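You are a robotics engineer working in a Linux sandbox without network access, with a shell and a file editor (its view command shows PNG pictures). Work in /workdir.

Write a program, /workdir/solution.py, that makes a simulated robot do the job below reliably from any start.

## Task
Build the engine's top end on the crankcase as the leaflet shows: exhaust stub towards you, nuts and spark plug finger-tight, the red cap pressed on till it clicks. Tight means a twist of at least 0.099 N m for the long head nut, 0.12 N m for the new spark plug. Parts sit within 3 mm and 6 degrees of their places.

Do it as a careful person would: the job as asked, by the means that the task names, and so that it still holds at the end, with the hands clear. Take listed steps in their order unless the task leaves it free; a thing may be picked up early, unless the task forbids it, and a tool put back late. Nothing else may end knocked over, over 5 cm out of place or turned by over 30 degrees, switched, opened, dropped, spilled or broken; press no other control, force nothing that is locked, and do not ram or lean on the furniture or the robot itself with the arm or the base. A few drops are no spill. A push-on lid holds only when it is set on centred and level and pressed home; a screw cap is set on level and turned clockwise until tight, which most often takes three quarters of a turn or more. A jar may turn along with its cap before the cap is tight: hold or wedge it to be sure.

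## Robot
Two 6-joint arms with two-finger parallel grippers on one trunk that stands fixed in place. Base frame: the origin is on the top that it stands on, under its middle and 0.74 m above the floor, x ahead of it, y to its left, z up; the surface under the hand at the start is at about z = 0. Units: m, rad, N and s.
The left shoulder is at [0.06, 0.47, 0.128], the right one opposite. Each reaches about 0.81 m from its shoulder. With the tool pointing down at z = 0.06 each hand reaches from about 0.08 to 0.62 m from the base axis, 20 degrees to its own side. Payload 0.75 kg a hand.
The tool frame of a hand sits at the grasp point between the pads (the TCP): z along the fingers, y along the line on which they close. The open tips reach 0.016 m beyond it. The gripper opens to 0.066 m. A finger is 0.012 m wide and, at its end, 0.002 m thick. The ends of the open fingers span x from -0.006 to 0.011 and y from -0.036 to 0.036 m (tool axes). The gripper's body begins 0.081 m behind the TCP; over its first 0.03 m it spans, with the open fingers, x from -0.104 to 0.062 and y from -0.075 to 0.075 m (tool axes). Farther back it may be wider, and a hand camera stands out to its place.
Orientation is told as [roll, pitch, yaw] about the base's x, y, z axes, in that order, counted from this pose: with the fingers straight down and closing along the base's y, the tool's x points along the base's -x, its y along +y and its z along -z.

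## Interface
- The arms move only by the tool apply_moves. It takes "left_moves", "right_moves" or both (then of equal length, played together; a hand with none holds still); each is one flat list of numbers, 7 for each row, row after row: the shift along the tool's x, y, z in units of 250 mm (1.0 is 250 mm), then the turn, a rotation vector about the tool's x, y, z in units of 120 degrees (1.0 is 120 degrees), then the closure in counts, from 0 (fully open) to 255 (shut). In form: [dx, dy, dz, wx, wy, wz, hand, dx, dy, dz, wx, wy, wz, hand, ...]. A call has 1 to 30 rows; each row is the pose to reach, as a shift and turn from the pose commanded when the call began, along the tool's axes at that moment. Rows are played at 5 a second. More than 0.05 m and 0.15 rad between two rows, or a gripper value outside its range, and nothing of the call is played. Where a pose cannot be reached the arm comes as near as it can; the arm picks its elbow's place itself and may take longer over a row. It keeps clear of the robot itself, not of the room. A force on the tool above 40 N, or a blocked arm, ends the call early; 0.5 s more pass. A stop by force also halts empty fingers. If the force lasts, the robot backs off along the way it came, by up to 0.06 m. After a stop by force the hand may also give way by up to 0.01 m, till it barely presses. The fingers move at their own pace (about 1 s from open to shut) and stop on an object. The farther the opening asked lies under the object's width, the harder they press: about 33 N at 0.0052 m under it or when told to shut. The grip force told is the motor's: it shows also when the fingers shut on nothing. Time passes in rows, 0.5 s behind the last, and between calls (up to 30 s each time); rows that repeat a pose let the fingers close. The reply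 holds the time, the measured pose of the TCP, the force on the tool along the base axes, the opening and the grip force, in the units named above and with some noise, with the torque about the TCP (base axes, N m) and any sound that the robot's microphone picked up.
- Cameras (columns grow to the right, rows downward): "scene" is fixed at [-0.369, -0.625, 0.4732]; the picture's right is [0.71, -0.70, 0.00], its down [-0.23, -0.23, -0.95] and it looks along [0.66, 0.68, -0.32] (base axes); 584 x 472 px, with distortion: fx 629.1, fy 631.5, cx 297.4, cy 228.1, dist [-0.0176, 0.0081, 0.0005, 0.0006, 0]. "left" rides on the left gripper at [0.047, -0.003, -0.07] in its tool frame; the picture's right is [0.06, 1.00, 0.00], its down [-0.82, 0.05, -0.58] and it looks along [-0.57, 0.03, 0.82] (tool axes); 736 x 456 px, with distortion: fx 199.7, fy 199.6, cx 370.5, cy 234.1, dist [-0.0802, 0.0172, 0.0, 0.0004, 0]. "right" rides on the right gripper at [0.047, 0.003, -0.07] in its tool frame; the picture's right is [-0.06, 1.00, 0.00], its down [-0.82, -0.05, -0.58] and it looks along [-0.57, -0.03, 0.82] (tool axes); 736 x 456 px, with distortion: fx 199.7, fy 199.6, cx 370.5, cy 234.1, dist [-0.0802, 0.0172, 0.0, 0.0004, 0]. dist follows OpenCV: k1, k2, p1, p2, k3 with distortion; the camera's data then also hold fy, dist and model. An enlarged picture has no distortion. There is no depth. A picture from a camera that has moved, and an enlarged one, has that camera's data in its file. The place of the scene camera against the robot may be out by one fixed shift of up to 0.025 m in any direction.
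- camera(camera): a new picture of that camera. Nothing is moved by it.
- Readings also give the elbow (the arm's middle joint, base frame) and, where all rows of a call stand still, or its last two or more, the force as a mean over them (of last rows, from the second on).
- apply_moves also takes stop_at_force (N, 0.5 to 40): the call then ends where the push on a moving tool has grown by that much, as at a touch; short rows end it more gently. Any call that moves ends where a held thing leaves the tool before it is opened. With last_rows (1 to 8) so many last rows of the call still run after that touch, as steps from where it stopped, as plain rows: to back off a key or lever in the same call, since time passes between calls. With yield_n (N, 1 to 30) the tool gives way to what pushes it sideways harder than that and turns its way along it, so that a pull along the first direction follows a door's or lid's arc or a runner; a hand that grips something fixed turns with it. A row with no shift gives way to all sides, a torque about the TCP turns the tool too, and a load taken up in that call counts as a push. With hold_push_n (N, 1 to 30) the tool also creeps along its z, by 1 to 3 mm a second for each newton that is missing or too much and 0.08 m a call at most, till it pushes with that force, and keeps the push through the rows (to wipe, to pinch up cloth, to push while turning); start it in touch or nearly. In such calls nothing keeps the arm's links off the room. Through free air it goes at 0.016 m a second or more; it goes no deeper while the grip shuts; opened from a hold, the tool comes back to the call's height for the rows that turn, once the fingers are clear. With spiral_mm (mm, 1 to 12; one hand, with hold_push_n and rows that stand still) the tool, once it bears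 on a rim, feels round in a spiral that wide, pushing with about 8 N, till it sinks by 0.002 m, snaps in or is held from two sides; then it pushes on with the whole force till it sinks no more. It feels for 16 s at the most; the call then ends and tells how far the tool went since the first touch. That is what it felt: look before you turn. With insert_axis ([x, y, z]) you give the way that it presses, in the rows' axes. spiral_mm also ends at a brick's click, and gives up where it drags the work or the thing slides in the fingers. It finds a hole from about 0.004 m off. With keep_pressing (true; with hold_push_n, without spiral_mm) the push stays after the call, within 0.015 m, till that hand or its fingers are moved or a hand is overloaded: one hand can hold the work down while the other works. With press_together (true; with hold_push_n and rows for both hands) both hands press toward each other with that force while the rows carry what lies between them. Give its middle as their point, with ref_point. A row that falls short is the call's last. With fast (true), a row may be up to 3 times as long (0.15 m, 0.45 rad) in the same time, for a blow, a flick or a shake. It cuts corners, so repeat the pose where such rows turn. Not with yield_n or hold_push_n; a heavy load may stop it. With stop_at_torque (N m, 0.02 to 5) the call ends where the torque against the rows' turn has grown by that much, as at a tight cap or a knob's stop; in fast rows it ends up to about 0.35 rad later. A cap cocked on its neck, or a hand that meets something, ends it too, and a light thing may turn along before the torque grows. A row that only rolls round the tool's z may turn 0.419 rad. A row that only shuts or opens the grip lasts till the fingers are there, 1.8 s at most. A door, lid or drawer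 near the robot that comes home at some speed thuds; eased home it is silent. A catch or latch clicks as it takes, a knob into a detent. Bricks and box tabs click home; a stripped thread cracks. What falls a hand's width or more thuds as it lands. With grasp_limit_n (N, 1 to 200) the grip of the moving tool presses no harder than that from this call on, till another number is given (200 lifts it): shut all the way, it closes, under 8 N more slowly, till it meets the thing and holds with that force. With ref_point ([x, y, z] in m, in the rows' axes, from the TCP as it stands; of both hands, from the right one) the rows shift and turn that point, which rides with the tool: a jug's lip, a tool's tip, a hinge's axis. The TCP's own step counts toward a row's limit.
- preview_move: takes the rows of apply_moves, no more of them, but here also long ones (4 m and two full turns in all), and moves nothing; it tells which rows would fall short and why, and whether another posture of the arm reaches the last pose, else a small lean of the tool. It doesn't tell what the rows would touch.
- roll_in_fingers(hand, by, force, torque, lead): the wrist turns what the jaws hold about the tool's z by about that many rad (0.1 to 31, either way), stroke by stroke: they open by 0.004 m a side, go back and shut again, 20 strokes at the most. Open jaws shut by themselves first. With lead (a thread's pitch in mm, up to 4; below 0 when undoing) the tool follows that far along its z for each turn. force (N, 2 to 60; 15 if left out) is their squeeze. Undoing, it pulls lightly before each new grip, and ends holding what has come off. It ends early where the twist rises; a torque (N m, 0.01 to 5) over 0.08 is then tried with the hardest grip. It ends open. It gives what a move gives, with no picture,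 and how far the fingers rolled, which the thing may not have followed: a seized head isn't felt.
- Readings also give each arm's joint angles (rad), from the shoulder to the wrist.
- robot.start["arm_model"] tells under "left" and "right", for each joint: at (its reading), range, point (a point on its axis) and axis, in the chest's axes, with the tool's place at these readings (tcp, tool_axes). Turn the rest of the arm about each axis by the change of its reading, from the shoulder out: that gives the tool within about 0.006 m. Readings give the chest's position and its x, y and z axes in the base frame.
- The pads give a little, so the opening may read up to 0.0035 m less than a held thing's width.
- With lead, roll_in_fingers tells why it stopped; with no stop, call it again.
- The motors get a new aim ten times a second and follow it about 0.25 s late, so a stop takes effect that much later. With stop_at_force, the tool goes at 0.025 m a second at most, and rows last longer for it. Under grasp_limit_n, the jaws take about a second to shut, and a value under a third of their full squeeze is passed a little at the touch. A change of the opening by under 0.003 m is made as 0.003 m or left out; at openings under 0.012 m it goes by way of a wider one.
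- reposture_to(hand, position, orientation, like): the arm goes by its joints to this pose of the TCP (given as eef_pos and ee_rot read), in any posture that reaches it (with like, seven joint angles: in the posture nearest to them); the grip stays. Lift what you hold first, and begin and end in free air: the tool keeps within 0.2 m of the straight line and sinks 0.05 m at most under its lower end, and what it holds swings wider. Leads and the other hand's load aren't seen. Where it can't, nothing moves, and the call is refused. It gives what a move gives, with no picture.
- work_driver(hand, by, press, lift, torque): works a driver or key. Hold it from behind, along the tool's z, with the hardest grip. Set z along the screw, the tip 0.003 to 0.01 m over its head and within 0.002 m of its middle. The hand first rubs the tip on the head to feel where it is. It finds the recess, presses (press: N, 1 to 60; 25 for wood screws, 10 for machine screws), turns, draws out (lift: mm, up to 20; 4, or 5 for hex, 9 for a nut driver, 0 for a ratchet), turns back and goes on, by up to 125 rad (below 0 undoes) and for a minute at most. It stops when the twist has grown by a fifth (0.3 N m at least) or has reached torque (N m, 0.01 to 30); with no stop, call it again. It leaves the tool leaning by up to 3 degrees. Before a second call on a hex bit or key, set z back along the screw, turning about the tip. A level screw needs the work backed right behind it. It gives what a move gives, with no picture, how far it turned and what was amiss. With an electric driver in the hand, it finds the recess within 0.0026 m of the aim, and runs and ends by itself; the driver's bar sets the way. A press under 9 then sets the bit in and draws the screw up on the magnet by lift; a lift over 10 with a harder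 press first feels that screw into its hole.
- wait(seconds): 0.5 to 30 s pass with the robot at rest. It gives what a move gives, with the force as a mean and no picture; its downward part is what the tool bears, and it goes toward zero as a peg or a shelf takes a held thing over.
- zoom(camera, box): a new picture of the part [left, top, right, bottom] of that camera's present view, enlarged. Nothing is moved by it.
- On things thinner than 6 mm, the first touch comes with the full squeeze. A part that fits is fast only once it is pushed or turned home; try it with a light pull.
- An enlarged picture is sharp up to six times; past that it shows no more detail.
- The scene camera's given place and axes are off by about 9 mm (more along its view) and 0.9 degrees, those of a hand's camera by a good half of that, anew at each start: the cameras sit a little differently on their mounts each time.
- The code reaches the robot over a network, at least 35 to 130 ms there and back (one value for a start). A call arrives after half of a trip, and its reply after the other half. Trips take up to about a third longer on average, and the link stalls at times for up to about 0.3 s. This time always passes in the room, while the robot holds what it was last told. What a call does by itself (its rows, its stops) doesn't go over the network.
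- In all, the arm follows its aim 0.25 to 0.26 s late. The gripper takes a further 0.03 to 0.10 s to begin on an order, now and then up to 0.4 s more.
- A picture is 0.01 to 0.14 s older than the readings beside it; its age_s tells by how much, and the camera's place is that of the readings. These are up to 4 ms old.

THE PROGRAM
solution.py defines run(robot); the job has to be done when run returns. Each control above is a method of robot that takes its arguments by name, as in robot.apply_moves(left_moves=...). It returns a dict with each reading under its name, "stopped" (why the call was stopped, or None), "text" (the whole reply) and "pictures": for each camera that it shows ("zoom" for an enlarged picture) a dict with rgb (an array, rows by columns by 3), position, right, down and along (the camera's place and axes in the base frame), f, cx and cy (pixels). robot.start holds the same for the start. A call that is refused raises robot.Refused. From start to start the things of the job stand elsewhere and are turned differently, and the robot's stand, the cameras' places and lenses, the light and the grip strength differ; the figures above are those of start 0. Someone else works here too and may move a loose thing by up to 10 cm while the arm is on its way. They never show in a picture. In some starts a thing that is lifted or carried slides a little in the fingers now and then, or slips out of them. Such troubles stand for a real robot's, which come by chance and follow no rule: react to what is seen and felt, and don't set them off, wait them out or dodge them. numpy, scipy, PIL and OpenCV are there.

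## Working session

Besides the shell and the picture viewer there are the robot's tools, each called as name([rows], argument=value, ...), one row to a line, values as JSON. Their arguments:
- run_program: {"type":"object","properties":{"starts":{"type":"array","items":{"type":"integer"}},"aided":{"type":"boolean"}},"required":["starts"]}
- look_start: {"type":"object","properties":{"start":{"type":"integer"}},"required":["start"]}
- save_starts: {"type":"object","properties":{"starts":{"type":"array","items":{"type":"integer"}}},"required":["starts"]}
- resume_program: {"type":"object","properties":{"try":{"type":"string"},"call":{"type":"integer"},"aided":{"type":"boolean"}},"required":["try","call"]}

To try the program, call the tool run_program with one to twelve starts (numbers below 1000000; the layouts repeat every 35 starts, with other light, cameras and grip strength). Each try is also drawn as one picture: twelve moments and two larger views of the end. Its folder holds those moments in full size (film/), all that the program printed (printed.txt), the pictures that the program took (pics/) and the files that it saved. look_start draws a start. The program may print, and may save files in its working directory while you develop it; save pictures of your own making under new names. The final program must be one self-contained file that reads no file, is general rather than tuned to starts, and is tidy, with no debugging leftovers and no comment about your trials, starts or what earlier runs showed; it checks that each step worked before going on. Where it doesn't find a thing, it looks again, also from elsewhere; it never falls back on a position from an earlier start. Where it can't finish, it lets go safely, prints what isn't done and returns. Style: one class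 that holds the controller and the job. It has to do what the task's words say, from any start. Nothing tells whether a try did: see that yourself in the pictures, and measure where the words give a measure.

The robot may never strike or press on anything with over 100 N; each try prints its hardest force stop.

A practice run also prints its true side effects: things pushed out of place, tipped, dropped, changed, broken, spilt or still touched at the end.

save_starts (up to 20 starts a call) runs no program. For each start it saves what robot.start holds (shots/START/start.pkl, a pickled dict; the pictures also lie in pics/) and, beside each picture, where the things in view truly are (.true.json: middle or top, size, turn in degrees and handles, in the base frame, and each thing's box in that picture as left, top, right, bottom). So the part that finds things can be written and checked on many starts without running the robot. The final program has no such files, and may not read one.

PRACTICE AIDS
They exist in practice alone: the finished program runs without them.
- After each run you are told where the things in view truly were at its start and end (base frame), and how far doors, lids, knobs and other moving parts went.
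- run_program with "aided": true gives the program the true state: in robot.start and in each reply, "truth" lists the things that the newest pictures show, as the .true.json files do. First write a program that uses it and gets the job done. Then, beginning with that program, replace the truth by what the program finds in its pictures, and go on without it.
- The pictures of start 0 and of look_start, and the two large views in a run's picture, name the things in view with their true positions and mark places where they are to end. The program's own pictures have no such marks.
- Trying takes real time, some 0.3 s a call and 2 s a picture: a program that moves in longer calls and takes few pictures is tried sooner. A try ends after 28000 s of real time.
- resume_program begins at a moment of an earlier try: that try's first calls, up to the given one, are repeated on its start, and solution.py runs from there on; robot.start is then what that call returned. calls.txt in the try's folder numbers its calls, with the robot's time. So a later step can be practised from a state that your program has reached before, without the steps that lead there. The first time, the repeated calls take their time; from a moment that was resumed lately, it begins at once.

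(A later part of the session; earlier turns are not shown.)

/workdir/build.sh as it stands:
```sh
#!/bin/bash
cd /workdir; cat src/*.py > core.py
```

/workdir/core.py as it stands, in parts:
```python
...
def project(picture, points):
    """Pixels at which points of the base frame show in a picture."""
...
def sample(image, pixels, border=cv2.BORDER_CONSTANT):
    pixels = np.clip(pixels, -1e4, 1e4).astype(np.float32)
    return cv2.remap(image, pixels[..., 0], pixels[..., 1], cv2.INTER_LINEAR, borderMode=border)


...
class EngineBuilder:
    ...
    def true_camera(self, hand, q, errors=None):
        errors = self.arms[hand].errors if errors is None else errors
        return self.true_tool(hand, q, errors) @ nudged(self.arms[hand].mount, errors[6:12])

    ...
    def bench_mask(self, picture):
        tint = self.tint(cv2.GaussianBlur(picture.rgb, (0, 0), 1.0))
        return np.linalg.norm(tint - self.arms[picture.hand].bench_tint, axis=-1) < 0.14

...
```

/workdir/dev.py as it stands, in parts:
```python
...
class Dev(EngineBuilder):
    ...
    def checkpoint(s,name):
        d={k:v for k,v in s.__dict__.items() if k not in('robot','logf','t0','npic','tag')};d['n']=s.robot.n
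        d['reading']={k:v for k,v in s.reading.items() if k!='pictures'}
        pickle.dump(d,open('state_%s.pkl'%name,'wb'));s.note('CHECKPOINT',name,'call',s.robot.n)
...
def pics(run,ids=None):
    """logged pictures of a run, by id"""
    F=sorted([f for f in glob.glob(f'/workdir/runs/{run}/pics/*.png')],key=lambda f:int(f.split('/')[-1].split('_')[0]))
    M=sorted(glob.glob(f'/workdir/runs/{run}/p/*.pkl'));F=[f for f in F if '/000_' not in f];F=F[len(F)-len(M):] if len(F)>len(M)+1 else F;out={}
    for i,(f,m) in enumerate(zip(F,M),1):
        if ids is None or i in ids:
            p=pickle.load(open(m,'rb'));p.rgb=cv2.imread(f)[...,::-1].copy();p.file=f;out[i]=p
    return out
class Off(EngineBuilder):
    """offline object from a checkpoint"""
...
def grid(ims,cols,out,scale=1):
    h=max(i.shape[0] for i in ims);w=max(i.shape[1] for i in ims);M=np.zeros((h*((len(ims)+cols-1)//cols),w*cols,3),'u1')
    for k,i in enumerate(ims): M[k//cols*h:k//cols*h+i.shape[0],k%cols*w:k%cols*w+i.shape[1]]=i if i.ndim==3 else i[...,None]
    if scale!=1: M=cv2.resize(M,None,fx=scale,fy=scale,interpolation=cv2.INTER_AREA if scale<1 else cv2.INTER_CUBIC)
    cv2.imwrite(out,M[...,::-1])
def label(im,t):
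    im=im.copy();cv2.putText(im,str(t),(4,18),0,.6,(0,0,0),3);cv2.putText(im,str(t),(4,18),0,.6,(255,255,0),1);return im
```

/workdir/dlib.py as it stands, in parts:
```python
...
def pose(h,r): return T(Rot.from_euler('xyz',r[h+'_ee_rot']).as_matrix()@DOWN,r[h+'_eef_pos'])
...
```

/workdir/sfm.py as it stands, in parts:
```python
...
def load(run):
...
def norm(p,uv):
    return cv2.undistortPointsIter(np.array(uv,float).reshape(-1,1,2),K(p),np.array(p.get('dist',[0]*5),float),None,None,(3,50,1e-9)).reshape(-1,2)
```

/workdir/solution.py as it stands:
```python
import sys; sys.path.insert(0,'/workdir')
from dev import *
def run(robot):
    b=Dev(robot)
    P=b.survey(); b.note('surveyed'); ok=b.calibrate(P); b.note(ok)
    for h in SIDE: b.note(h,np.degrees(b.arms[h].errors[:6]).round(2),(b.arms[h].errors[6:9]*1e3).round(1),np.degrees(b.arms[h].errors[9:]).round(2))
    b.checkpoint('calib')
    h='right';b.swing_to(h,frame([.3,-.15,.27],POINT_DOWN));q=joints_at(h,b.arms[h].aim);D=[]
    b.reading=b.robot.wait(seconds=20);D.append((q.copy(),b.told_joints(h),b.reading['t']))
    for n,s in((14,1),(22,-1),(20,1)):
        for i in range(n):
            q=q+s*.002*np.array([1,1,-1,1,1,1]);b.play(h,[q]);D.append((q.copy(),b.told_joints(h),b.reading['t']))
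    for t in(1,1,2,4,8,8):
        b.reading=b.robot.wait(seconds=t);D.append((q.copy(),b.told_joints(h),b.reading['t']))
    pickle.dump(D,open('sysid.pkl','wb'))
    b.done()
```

run_program(starts=[0,29,3,26])

```text
start 0: the program ran to its end; ended at 178 s after 116 calls; force stops 0; side effects: none; picture: runs/006_start0/film.png
truly, at the start (base frame, m): grey base gasket middle [0.278, 0.267, 0.016], turned -87.0 degrees; copper head gasket middle [0.417, 0.292, 0.016], turned -96.0 degrees; black cylinder barrel middle [0.407, 0.161, 0.035], turned -60.0 degrees; finned cylinder head middle [0.221, 0.113, 0.015], turned 30.0 degrees; hollow dowel middle [0.28, -0.286, 0.016], turned -11.0 degrees; thick washer middle [0.308, -0.162, 0.021], turned -90.0 degrees; hollow dowel middle [0.507, -0.248, 0.007], turned -25.0 degrees; thick washer middle [0.308, -0.206, 0.021], turned -90.0 degrees; hollow dowel middle [0.149, -0.197, 0.007], turned 147.0 degrees; thick washer middle [0.308, -0.25, 0.021], turned -90.0 degrees; thick washer middle [0.308, -0.294, 0.021], turned -90.0 degrees; long head nut middle [0.196, -0.006, 0.007], turned 144.0 degrees; long head nut middle [0.416, -0.022, 0.007], turned -150.0 degrees; long head nut middle [0.418, -0.271, 0.016], turned -54.0 degrees; long head nut middle [0.494, -0.027, 0.007], turned 122.0 degrees; new spark plug middle [0.171, -0.117, 0.01], turned 60.0 degrees
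truly, at the end (base frame, m): grey base gasket middle [0.278, 0.267, 0.016], turned -87.0 degrees; copper head gasket middle [0.417, 0.292, 0.016], turned -96.0 degrees; black cylinder barrel middle [0.407, 0.161, 0.035], turned -60.0 degrees; finned cylinder head middle [0.221, 0.113, 0.015], turned 30.0 degrees; hollow dowel middle [0.28, -0.286, 0.016], turned -11.0 degrees; thick washer middle [0.308, -0.162, 0.021], turned -90.0 degrees; thick washer middle [0.308, -0.206, 0.021], turned -90.0 degrees; hollow dowel middle [0.149, -0.197, 0.007], turned 147.0 degrees; thick washer middle [0.308, -0.25, 0.021], turned -90.0 degrees; hollow dowel middle [0.365, 0.035, 0.007], turned -58.0 degrees; thick washer middle [0.308, -0.294, 0.021], turned -90.0 degrees; long head nut middle [0.196, -0.006, 0.007], turned 144.0 degrees; long head nut middle [0.416, -0.022, 0.007], turned -150.0 degrees; long head nut middle [0.418, -0.271, 0.016], turned -54.0 degrees; long head nut middle [0.494, -0.027, 0.007], turned 122.0 degrees; new spark plug middle [0.171, -0.117, 0.01], turned 60.0 degrees

start 29: the program ran to its end; ended at 176 s after 116 calls; force stops 0; side effects: none; picture: runs/006_start29/film.png
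truly, at the start (base frame, m): grey base gasket middle [0.206, 0.263, 0.016], turned -118.0 degrees; copper head gasket middle [0.326, 0.267, 0.016], turned -80.0 degrees; black cylinder barrel middle [0.533, 0.415, 0.035], turned -156.0 degrees; finned cylinder head middle [0.104, 0.047, 0.015], turned -92.0 degrees; hollow dowel middle [0.207, -0.122, 0.007], turned -133.0 degrees; thick washer middle [0.308, -0.062, 0.021], turned -90.0 degrees; hollow dowel middle [0.447, 0.173, 0.007], turned -175.0 degrees; thick washer middle [0.308, -0.106, 0.021], turned -90.0 degrees; hollow dowel middle [0.346, -0.116, 0.016], turned 53.0 degrees; thick washer middle [0.308, -0.15, 0.021], turned -90.0 degrees; hollow dowel middle [0.15, -0.18, 0.007], turned 155.0 degrees; thick washer middle [0.308, -0.194, 0.021], turned -90.0 degrees; long head nut middle [0.45, -0.17, 0.011], turned 4.0 degrees; long head nut middle [0.388, 0.049, 0.007], turned 134.0 degrees; long head nut middle [0.444, 0.044, 0.007], turned 98.0 degrees; long head nut middle [0.198, 0.0, 0.007], turned -75.0 degrees
truly, at the end (base frame, m): grey base gasket middle [0.206, 0.263, 0.016], turned -118.0 degrees; copper head gasket middle [0.326, 0.267, 0.016], turned -80.0 degrees; black cylinder barrel middle [0.533, 0.415, 0.035], turned -156.0 degrees; finned cylinder head middle [0.104, 0.047, 0.015], turned -92.0 degrees; hollow dowel middle [0.207, -0.122, 0.007], turned -133.0 degrees; thick washer middle [0.308, -0.062, 0.021], turned -90.0 degrees; hollow dowel middle [0.447, 0.173, 0.007], turned -175.0 degrees; thick washer middle [0.308, -0.106, 0.021], turned -90.0 degrees; hollow dowel middle [0.346, -0.116, 0.016], turned 53.0 degrees; thick washer middle [0.308, -0.15, 0.021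], turned -90.0 degrees; hollow dowel middle [0.15, -0.18, 0.007], turned 155.0 degrees; thick washer middle [0.308, -0.194, 0.021], turned -90.0 degrees; long head nut middle [0.45, -0.17, 0.011], turned 4.0 degrees; long head nut middle [0.388, 0.049, 0.007], turned 134.0 degrees; long head nut middle [0.444, 0.044, 0.007], turned 98.0 degrees; long head nut middle [0.198, 0.0, 0.007], turned -75.0 degrees

start 3: the program ran to its end; ended at 173 s after 116 calls; force stops 0; side effects: none; picture: runs/006_start3/film.png
truly, at the start (base frame, m): grey base gasket middle [0.221, 0.3, 0.016], turned -88.0 degrees; copper head gasket middle [0.391, 0.375, 0.016], turned -72.0 degrees; black cylinder barrel middle [0.168, 0.183, 0.035], turned -107.0 degrees; finned cylinder head middle [0.155, -0.024, 0.015], turned 94.0 degrees; hollow dowel middle [0.167, -0.112, 0.007], turned -35.0 degrees; thick washer middle [0.308, -0.112, 0.021], turned -90.0 degrees; hollow dowel middle [0.24, 0.069, 0.015], turned -32.0 degrees; thick washer middle [0.308, -0.156, 0.021], turned -90.0 degrees; hollow dowel middle [0.452, -0.001, 0.007], turned 144.0 degrees; thick washer middle [0.308, -0.2, 0.021], turned -90.0 degrees; hollow dowel middle [0.329, -0.068, 0.007], turned 108.0 degrees; thick washer middle [0.308, -0.244, 0.021], turned -90.0 degrees; long head nut middle [0.451, 0.208, 0.007], turned 25.0 degrees; long head nut middle [0.432, 0.042, 0.007], turned 147.0 degrees; long head nut middle [0.18, -0.235, 0.007], turned -162.0 degrees; long head nut middle [0.55, -0.154, 0.007], turned -172.0 degrees
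truly, at the end (base frame, m): grey base gasket middle [0.221, 0.3, 0.016], turned -88.0 degrees; copper head gasket middle [0.391, 0.375, 0.016], turned -72.0 degrees; black cylinder barrel middle [0.168, 0.183, 0.035], turned -107.0 degrees; finned cylinder head middle [0.155, -0.024, 0.015], turned 94.0 degrees; hollow dowel middle [0.167, -0.112, 0.007], turned -35.0 degrees; thick washer middle [0.308, -0.112, 0.021], turned -90.0 degrees; hollow dowel middle [0.24, 0.069, 0.015], turned -32.0 degrees; thick washer middle [0.308, -0.156, 0.021], turned -90.0 degrees; thick washer middle [0.308, -0.2, 0.021], turned -90.0 degrees; hollow dowel middle [0.329, -0.068, 0.007], turned 108.0 degrees; thick washer middle [0.308, -0.244, 0.021], turned -90.0 degrees; long head nut middle [0.451, 0.208, 0.007], turned 25.0 degrees; long head nut middle [0.432, 0.042, 0.007], turned 147.0 degrees; long head nut middle [0.18, -0.235, 0.007], turned -162.0 degrees; long head nut middle [0.55, -0.154, 0.007], turned -172.0 degrees; new spark plug middle [0.389, -0.038, 0.01], turned -95.0 degrees

start 26: the program ran to its end; ended at 172 s after 116 calls; force stops 0; side effects: none; picture: runs/006_start26/film.png
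truly, at the start (base frame, m): grey base gasket middle [0.289, 0.526, 0.016], turned -57.0 degrees; copper head gasket middle [0.406, 0.529, 0.016], turned -85.0 degrees; black cylinder barrel middle [0.419, 0.343, 0.035], turned 139.0 degrees; finned cylinder head middle [0.193, 0.341, 0.015], turned 58.0 degrees; hollow dowel middle [0.222, 0.184, 0.005], turned -90.0 degrees; thick washer middle [0.308, 0.038, 0.021], turned -90.0 degrees; hollow dowel middle [0.186, -0.036, 0.007], turned -133.0 degrees; thick washer middle [0.308, -0.006, 0.021], turned -90.0 degrees; hollow dowel middle [0.518, -0.112, 0.007], turned 149.0 degrees; thick washer middle [0.308, -0.05, 0.021], turned -90.0 degrees; hollow dowel middle [0.191, 0.107, 0.007], turned -64.0 degrees; thick washer middle [0.308, -0.094, 0.021], turned -90.0 degrees; long head nut middle [0.354, -0.124, 0.011], turned -90.0 degrees; long head nut middle [0.484, -0.026, 0.007], turned 109.0 degrees; long head nut middle [0.272, -0.188, 0.007], turned 157.0 degrees; long head nut middle [0.097, -0.073, 0.007], turned -58.0 degrees
truly, at the end (base frame, m): grey base gasket middle [0.289, 0.526, 0.016], turned -57.0 degrees; copper head gasket middle [0.406, 0.529, 0.016], turned -85.0 degrees; black cylinder barrel middle [0.419, 0.343, 0.035], turned 139.0 degrees; finned cylinder head middle [0.193, 0.341, 0.015], turned 58.0 degrees; hollow dowel middle [0.222, 0.184, 0.005], turned -90.0 degrees; thick washer middle [0.308, 0.038, 0.021], turned -90.0 degrees; hollow dowel middle [0.186, -0.036, 0.007], turned -133.0 degrees; thick washer middle [0.308, -0.006, 0.021], turned -90.0 degrees; thick washer middle [0.308, -0.05, 0.021], turned -90.0 degrees; hollow dowel middle [0.191, 0.107, 0.007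], turned -64.0 degrees; thick washer middle [0.308, -0.094, 0.021], turned -90.0 degrees; long head nut middle [0.354, -0.124, 0.011], turned -90.0 degrees; long head nut middle [0.484, -0.026, 0.007], turned 109.0 degrees; long head nut middle [0.272, -0.188, 0.007], turned 157.0 degrees; long head nut middle [0.097, -0.073, 0.007], turned -58.0 degrees; new spark plug middle [0.404, 0.091, 0.01], turned -103.0 degrees
```

```bash
cd /workdir; for r in runs/006*; do echo $r; cat $r/log.txt; done; python3 - <<'E'
import pickle,numpy as np
np.set_printoptions(precision=1,suppress=True,linewidth=200)
D=pickle.load(open('runs/006_start0/sysid.pkl','rb'));q0=D[0][0];m0=D[0][1];print((m0-q0)*1e3)
for i,(q,m,t) in enumerate(D):
    if i%2==0 or i>55: print(i,t,round((q-q0)[0]*1e3),(m-m0)*1e3*[1,1,-1,1,1,1])
E
```

```text
runs/006_start0
[52 53s cpu1 p24] surveyed
[52 58s cpu4 p24] calib 551 3074 0.00139 0.87 play [0.11 0.11 0.12 0.69 0.5  0.47]
[52 66s cpu7 p24] calib 571 3460 0.00108 0.89 play [0.15 0.2  0.22 1.12 0.76 0.86]
[52 69s cpu10 p24] calib 575 3521 0.00095 0.9 play [0.2  0.28 0.28 1.34 0.97 1.13]
[52 69s cpu10 p24] True
[52 69s cpu10 p24] left [-0.77 -0.33  0.77  1.35  0.05  0.4 ] [ 3.2 -2.9 -1. ] [ 0.15 -0.49  0.05  0.05 -0.09 -0.22]
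[52 69s cpu10 p24] right [-1.15 -0.58  0.32  2.18  2.26 -1.81] [-4.3  4.6  1.8] [ 0.15 -0.09 -0.19  0.15  0.15  0.06]
[52 69s cpu10 p24] CHECKPOINT calib call 52
[116 118s cpu11 p24] done
runs/006_start26
[52 48s cpu1 p24] surveyed
[52 52s cpu4 p24] calib 505 2992 0.00191 0.84 play [0.15 0.12 0.15 0.79 0.62 0.44]
[52 59s cpu7 p24] calib 531 3476 0.00155 0.84 play [0.2  0.18 0.27 1.37 0.89 0.79]
[52 66s cpu11 p24] calib 523 3281 0.00135 0.87 play [0.24 0.24 0.34 1.6  1.03 0.92]
[52 66s cpu11 p24] True
[52 66s cpu11 p24] left [ 0.04  0.    0.42  0.25 -0.14 -0.91] [0.  1.6 3.5] [ 0.46  0.88 -0.09  0.15 -0.03 -0.16]
[52 66s cpu11 p24] right [-0.71 -0.48  0.28  2.32 -0.69  1.76] [ 5.1  5.1 -1.7] [-0.27  0.19  0.13  0.01  0.03  0.01]
[52 66s cpu11 p24] CHECKPOINT calib call 52
[116 114s cpu11 p24] done
runs/006_start29
[52 49s cpu1 p24] surveyed
[52 53s cpu4 p24] calib 556 2207 0.00148 0.86 play [0.1  0.12 0.09 0.55 0.46 0.35]
[52 61s cpu7 p24] calib 564 3413 0.00113 0.91 play [0.18 0.19 0.26 1.37 0.83 0.72]
[52 67s cpu11 p24] calib 586 3427 0.00095 0.93 play [0.23 0.27 0.36 1.54 0.98 0.95]
[52 67s cpu11 p24] True
[52 67s cpu11 p24] left [ 0.33 -0.08  0.38  1.22  2.29 -4.7 ] [-6.2 -4.5 -2.9] [ 0.06 -0.14 -0.39  0.1  -0.13 -0.02]
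[52 67s cpu11 p24] right [-0.51 -0.72  0.45  3.89 -2.04  1.46] [ 1.9 -0.4 -4.5] [ 0.04 -0.2   0.13  0.15  0.08  0.17]
[52 67s cpu11 p24] CHECKPOINT calib call 52
[116 114s cpu11 p24] done
runs/006_start3
[52 50s cpu1 p24] surveyed
[52 54s cpu3 p24] calib 517 2465 0.00152 0.89 play [0.09 0.08 0.09 0.46 0.42 0.4 ]
[52 62s cpu7 p24] calib 549 3121 0.0013 0.89 play [0.14 0.15 0.19 1.01 0.61 0.87]
[52 67s cpu10 p24] calib 572 3211 0.00117 0.91 play [0.19 0.22 0.27 1.18 0.76 1.09]
[52 67s cpu10 p24] True
[52 67s cpu10 p24] left [ 0.64 -0.42  0.39  0.31  0.49  1.83] [-0.2  3.1 -2.1] [ 0.17 -0.1   0.15  0.21 -0.01  0.04]
[52 67s cpu10 p24] right [-0.17 -0.56  0.3   2.29 -2.29  3.78] [ 9.6 -0.8  0.2] [ 0.19 -0.32  0.35  0.    0.    0.16]
[52 67s cpu10 p24] CHECKPOINT calib call 52
[116 116s cpu10 p24] done
[-3.3 -4.  -6.   3.   8.5 -7.9]
0 105.4 0 [ 0.  0. -0.  0.  0.  0.]
2 107.0 4 [ 5.  0. -0.  0.  0.  5.]
4 108.6 8 [ 9.  2. -0.  5. -4. 11.]
6 110.2 12 [12.  9.  1.  5.  5. 12.]
8 111.8 16 [18. 12.  5. 11.  7. 18.]
10 113.4 20 [21. 16. 10. 16. 10. 21.]
12 115.0 24 [26. 17. 12. 16. 12. 28.]
14 116.6 28 [26. 19. 13. 21. 12. 30.]
16 118.2 24 [26. 19. 13. 21. 15. 30.]
18 119.8 20 [25. 21. 15. 19. 15. 30.]
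20 121.3 16 [19. 21. 15. 19. 15. 23.]
22 122.9 12 [18. 21. 15. 11.  8. 21.]
24 124.5 8 [14. 21.  7.  9.  0. 18.]
26 126.1 4 [ 9. 19.  5.  7. -2. 12.]
28 127.7 0 [ 7. 19.  3. -3. -2.  9.]
30 129.3 -4 [ 2. 19.  1. -7. -7.  4.]
32 130.9 -8 [ -3.  19.  -2.  -9. -11.  -2.]
34 132.5 -12 [ -7.  17.  -7. -12. -14.  -3.]
36 134.1 -16 [-12.  14. -16. -16. -21.  -9.]
38 135.7 -12 [-12.  14. -16. -16. -23.  -9.]
40 137.3 -8 [-10.  14. -18. -14. -23.  -7.]
42 138.9 -4 [ -5.  12. -16. -10. -14.  -2.]
44 140.5 0 [  0.  12. -11.  -9. -11.   4.]
46 142.1 4 [ 5. 12. -9. -7. -9.  9.]
48 143.7 8 [ 7. 12. -4. -2.  0. 11.]
50 145.3 12 [11. 14.  3.  5.  5. 14.]
52 146.9 16 [18. 14.  5.  5.  5. 19.]
54 148.5 20 [19. 17. 10. 11. 10. 23.]
56 150.1 24 [23. 19. 12. 16. 12. 28.]
57 151.7 24 [23. 21. 13. 16. 14. 28.]
58 153.3 24 [23. 21. 15. 16. 14. 28.]
59 155.9 24 [25. 21. 17. 16. 14. 28.]
60 160.4 24 [25. 23. 19. 16. 14. 28.]
61 169.0 24 [25. 24. 20. 16. 15. 28.]
62 177.6 24 [26. 26. 20. 18. 15. 28.]
```

```bash
cd /workdir
cat > an7.py <<'E'
from dev import *
import sys
out=[]
for run in sys.argv[1:]:
    b=Off(run,'calib');P=pics(run,range(1,25))
    x,y=np.meshgrid(np.arange(.64,-.02,-.001),np.arange(.6,-.45,-.001),indexing='ij');G=np.stack([x,y,0*x+.007],-1).astype('f4')
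    acc=np.zeros(x.shape+(3,),'f4');W=np.zeros(x.shape,'f4');gr=W.copy()
    for p in P.values():
        p.pose=b.true_camera(p.hand,p.joints);uv=project(p,G);r=G-p.pose[:3,3].astype('f4');d=np.linalg.norm(r,axis=-1)
        m=np.zeros(p.rgb.shape[:2],'f4');m[:170]=1;m[:300,320:420]=1
        w=sample(m,uv)*(r@p.pose[:3,2]>.4*d)*((p.pose[2,3]/d)**8/d**2)
        acc+=sample(p.rgb,uv)*w[...,None];W+=w;gr+=w*sample(b.bench_mask(p).astype('f4'),uv)
    out+=[(acc/(W[...,None]+1e-9)).astype('u1')]
    if len(out)==1: out+=[(gr/(W+1e-9)*255).astype('u1')]
grid(out,2,'v/a.png',.9)
E
python3 an7.py 006_start0 006_start29 006_start26
```

```text
(no output)
```

View /workdir/v/a.png

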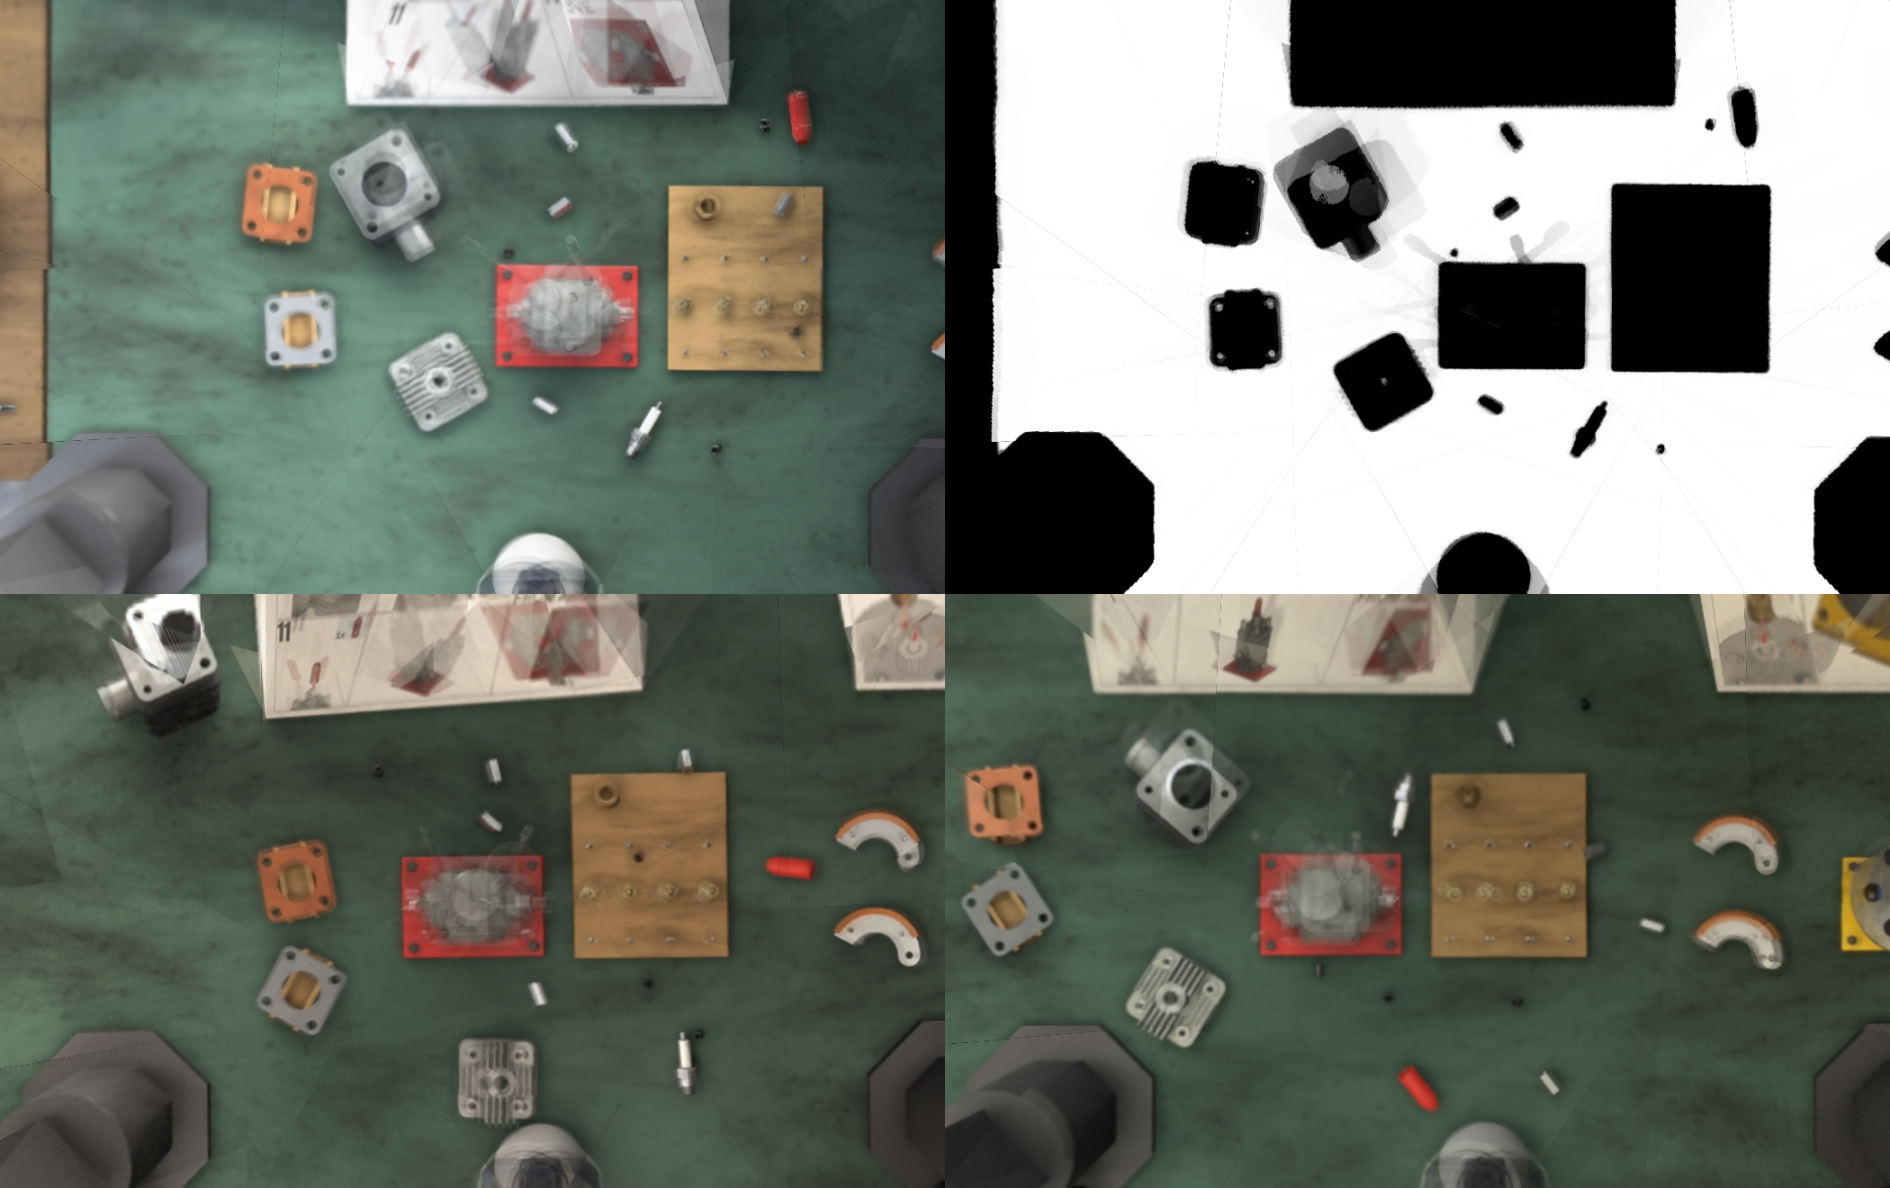

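```bash
cd /workdir; ls; ls runs; cat build.sh; cat dev.py; cat solution.py
```

```text
__pycache__
agg.py
an1.py
an2.py
an3.py
an4.py
an5.py
an6.py
an7.py
ba.py
build.sh
core.py
dev.py
dlib.py
lay.py
mont.py
pics
runs
sfm.py
shots
solution.py
src
start0
v
001_start0
004_start0
004_start105
004_start35
004_start70
005_start0
005_start14
005_start35
006_start0
006_start26
006_start29
006_start3
#!/bin/bash
cd /workdir; cat src/*.py > core.py
"""dev harness: logs calls/pictures, saves state for resume"""
import os; os.environ.setdefault('OMP_NUM_THREADS','1'); os.environ.setdefault('OPENBLAS_NUM_THREADS','1')
import pickle,time,copy,glob,traceback,numpy as np,cv2
cv2.setNumThreads(1)
from core import *
np.set_printoptions(precision=4,suppress=True,linewidth=200)
class Tap:
    def __init__(s,robot,base=0): s.r=robot;s.start=robot.start;s.Refused=robot.Refused;s.calls=[];s.n=base;s.f=open('calls_full.txt','w')
    def __getattr__(s,name):
        fn=getattr(s.r,name)
        def call(**k):
            s.n+=1;r=fn(**k)
            s.calls.append(dict(name=name,n=s.n,args=k,reply={x:y for x,y in r.items() if x!='pictures'}))
            extra=[l for l in r['text'].split('\n') if not l.startswith(('left_','right_','chest','t:','left joints','right joints'))]
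            if name not in('camera','zoom'): print(s.n,name,{x:y for x,y in k.items() if not x.endswith('_moves')},r.get('t'),extra,file=s.f,flush=True)
            return r
        return call
class Dev(EngineBuilder):
    def __init__(s,robot,state=None):
        s.logf=open('log.txt','w');s.t0=time.time();s.npic=0;s.tag='';os.makedirs('p',exist_ok=True)
        tap=Tap(robot)
        if state:
            d=pickle.load(open(state,'rb'));tap.n=d.pop('n');s.__dict__.update(d);s.robot=tap
            if 't' in robot.start: s.reading=robot.start
        else: super().__init__(tap)
    def note(s,*a): print('[%d %.0fs cpu%.0f p%d]'%(s.robot.n,time.time()-s.t0,time.process_time(),s.npic),*a,file=s.logf,flush=True)
    def picture(s,hand,box=None):
        p=super().picture(hand,box);s.npic+=1;p.id=s.npic;p.tag=s.tag;p.call=s.robot.n;p.tool=s.tool(hand);p.toldtool=s.told_pose(hand)
        m=copy.copy(p);m.rgb=None;pickle.dump(m,open('p/%04d.pkl'%s.npic,'wb'));return p
    def checkpoint(s,name):
        d={k:v for k,v in s.__dict__.items() if k not in('robot','logf','t0','npic','tag')};d['n']=s.robot.n
        d['reading']={k:v for k,v in s.reading.items() if k!='pictures'}
        pickle.dump(d,open('state_%s.pkl'%name,'wb'));s.note('CHECKPOINT',name,'call',s.robot.n)
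    def done(s): pickle.dump(s.robot.calls,open('calls.pkl','wb'));s.note('done')
def pics(run,ids=None):
    """logged pictures of a run, by id"""
    F=sorted([f for f in glob.glob(f'/workdir/runs/{run}/pics/*.png')],key=lambda f:int(f.split('/')[-1].split('_')[0]))
    M=sorted(glob.glob(f'/workdir/runs/{run}/p/*.pkl'));F=[f for f in F if '/000_' not in f];F=F[len(F)-len(M):] if len(F)>len(M)+1 else F;out={}
    for i,(f,m) in enumerate(zip(F,M),1):
        if ids is None or i in ids:
            p=pickle.load(open(m,'rb'));p.rgb=cv2.imread(f)[...,::-1].copy();p.file=f;out[i]=p
    return out
class Off(EngineBuilder):
    """offline object from a checkpoint"""
    def __init__(s,run,name):
        s.__dict__.update(pickle.load(open(f'/workdir/runs/{run}/state_{name}.pkl','rb')))
    def note(s,*a): print(*a)
def grid(ims,cols,out,scale=1):
    h=max(i.shape[0] for i in ims);w=max(i.shape[1] for i in ims);M=np.zeros((h*((len(ims)+cols-1)//cols),w*cols,3),'u1')
    for k,i in enumerate(ims): M[k//cols*h:k//cols*h+i.shape[0],k%cols*w:k%cols*w+i.shape[1]]=i if i.ndim==3 else i[...,None]
    if scale!=1: M=cv2.resize(M,None,fx=scale,fy=scale,interpolation=cv2.INTER_AREA if scale<1 else cv2.INTER_CUBIC)
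    cv2.imwrite(out,M[...,::-1])
def label(im,t):
    im=im.copy();cv2.putText(im,str(t),(4,18),0,.6,(0,0,0),3);cv2.putText(im,str(t),(4,18),0,.6,(255,255,0),1);return im
import sys; sys.path.insert(0,'/workdir')
from dev import *
def run(robot):
    b=Dev(robot)
    P=b.survey(); b.note('surveyed'); ok=b.calibrate(P); b.note(ok)
    for h in SIDE: b.note(h,np.degrees(b.arms[h].errors[:6]).round(2),(b.arms[h].errors[6:9]*1e3).round(1),np.degrees(b.arms[h].errors[9:]).round(2))
    b.checkpoint('calib')
    h='right';b.swing_to(h,frame([.3,-.15,.27],POINT_DOWN));q=joints_at(h,b.arms[h].aim);D=[]
    b.reading=b.robot.wait(seconds=20);D.append((q.copy(),b.told_joints(h),b.reading['t']))
    for n,s in((14,1),(22,-1),(20,1)):
        for i in range(n):
            q=q+s*.002*np.array([1,1,-1,1,1,1]);b.play(h,[q]);D.append((q.copy(),b.told_joints(h),b.reading['t']))
    for t in(1,1,2,4,8,8):
        b.reading=b.robot.wait(seconds=t);D.append((q.copy(),b.told_joints(h),b.reading['t']))
    pickle.dump(D,open('sysid.pkl','wb'))
    b.done()
```

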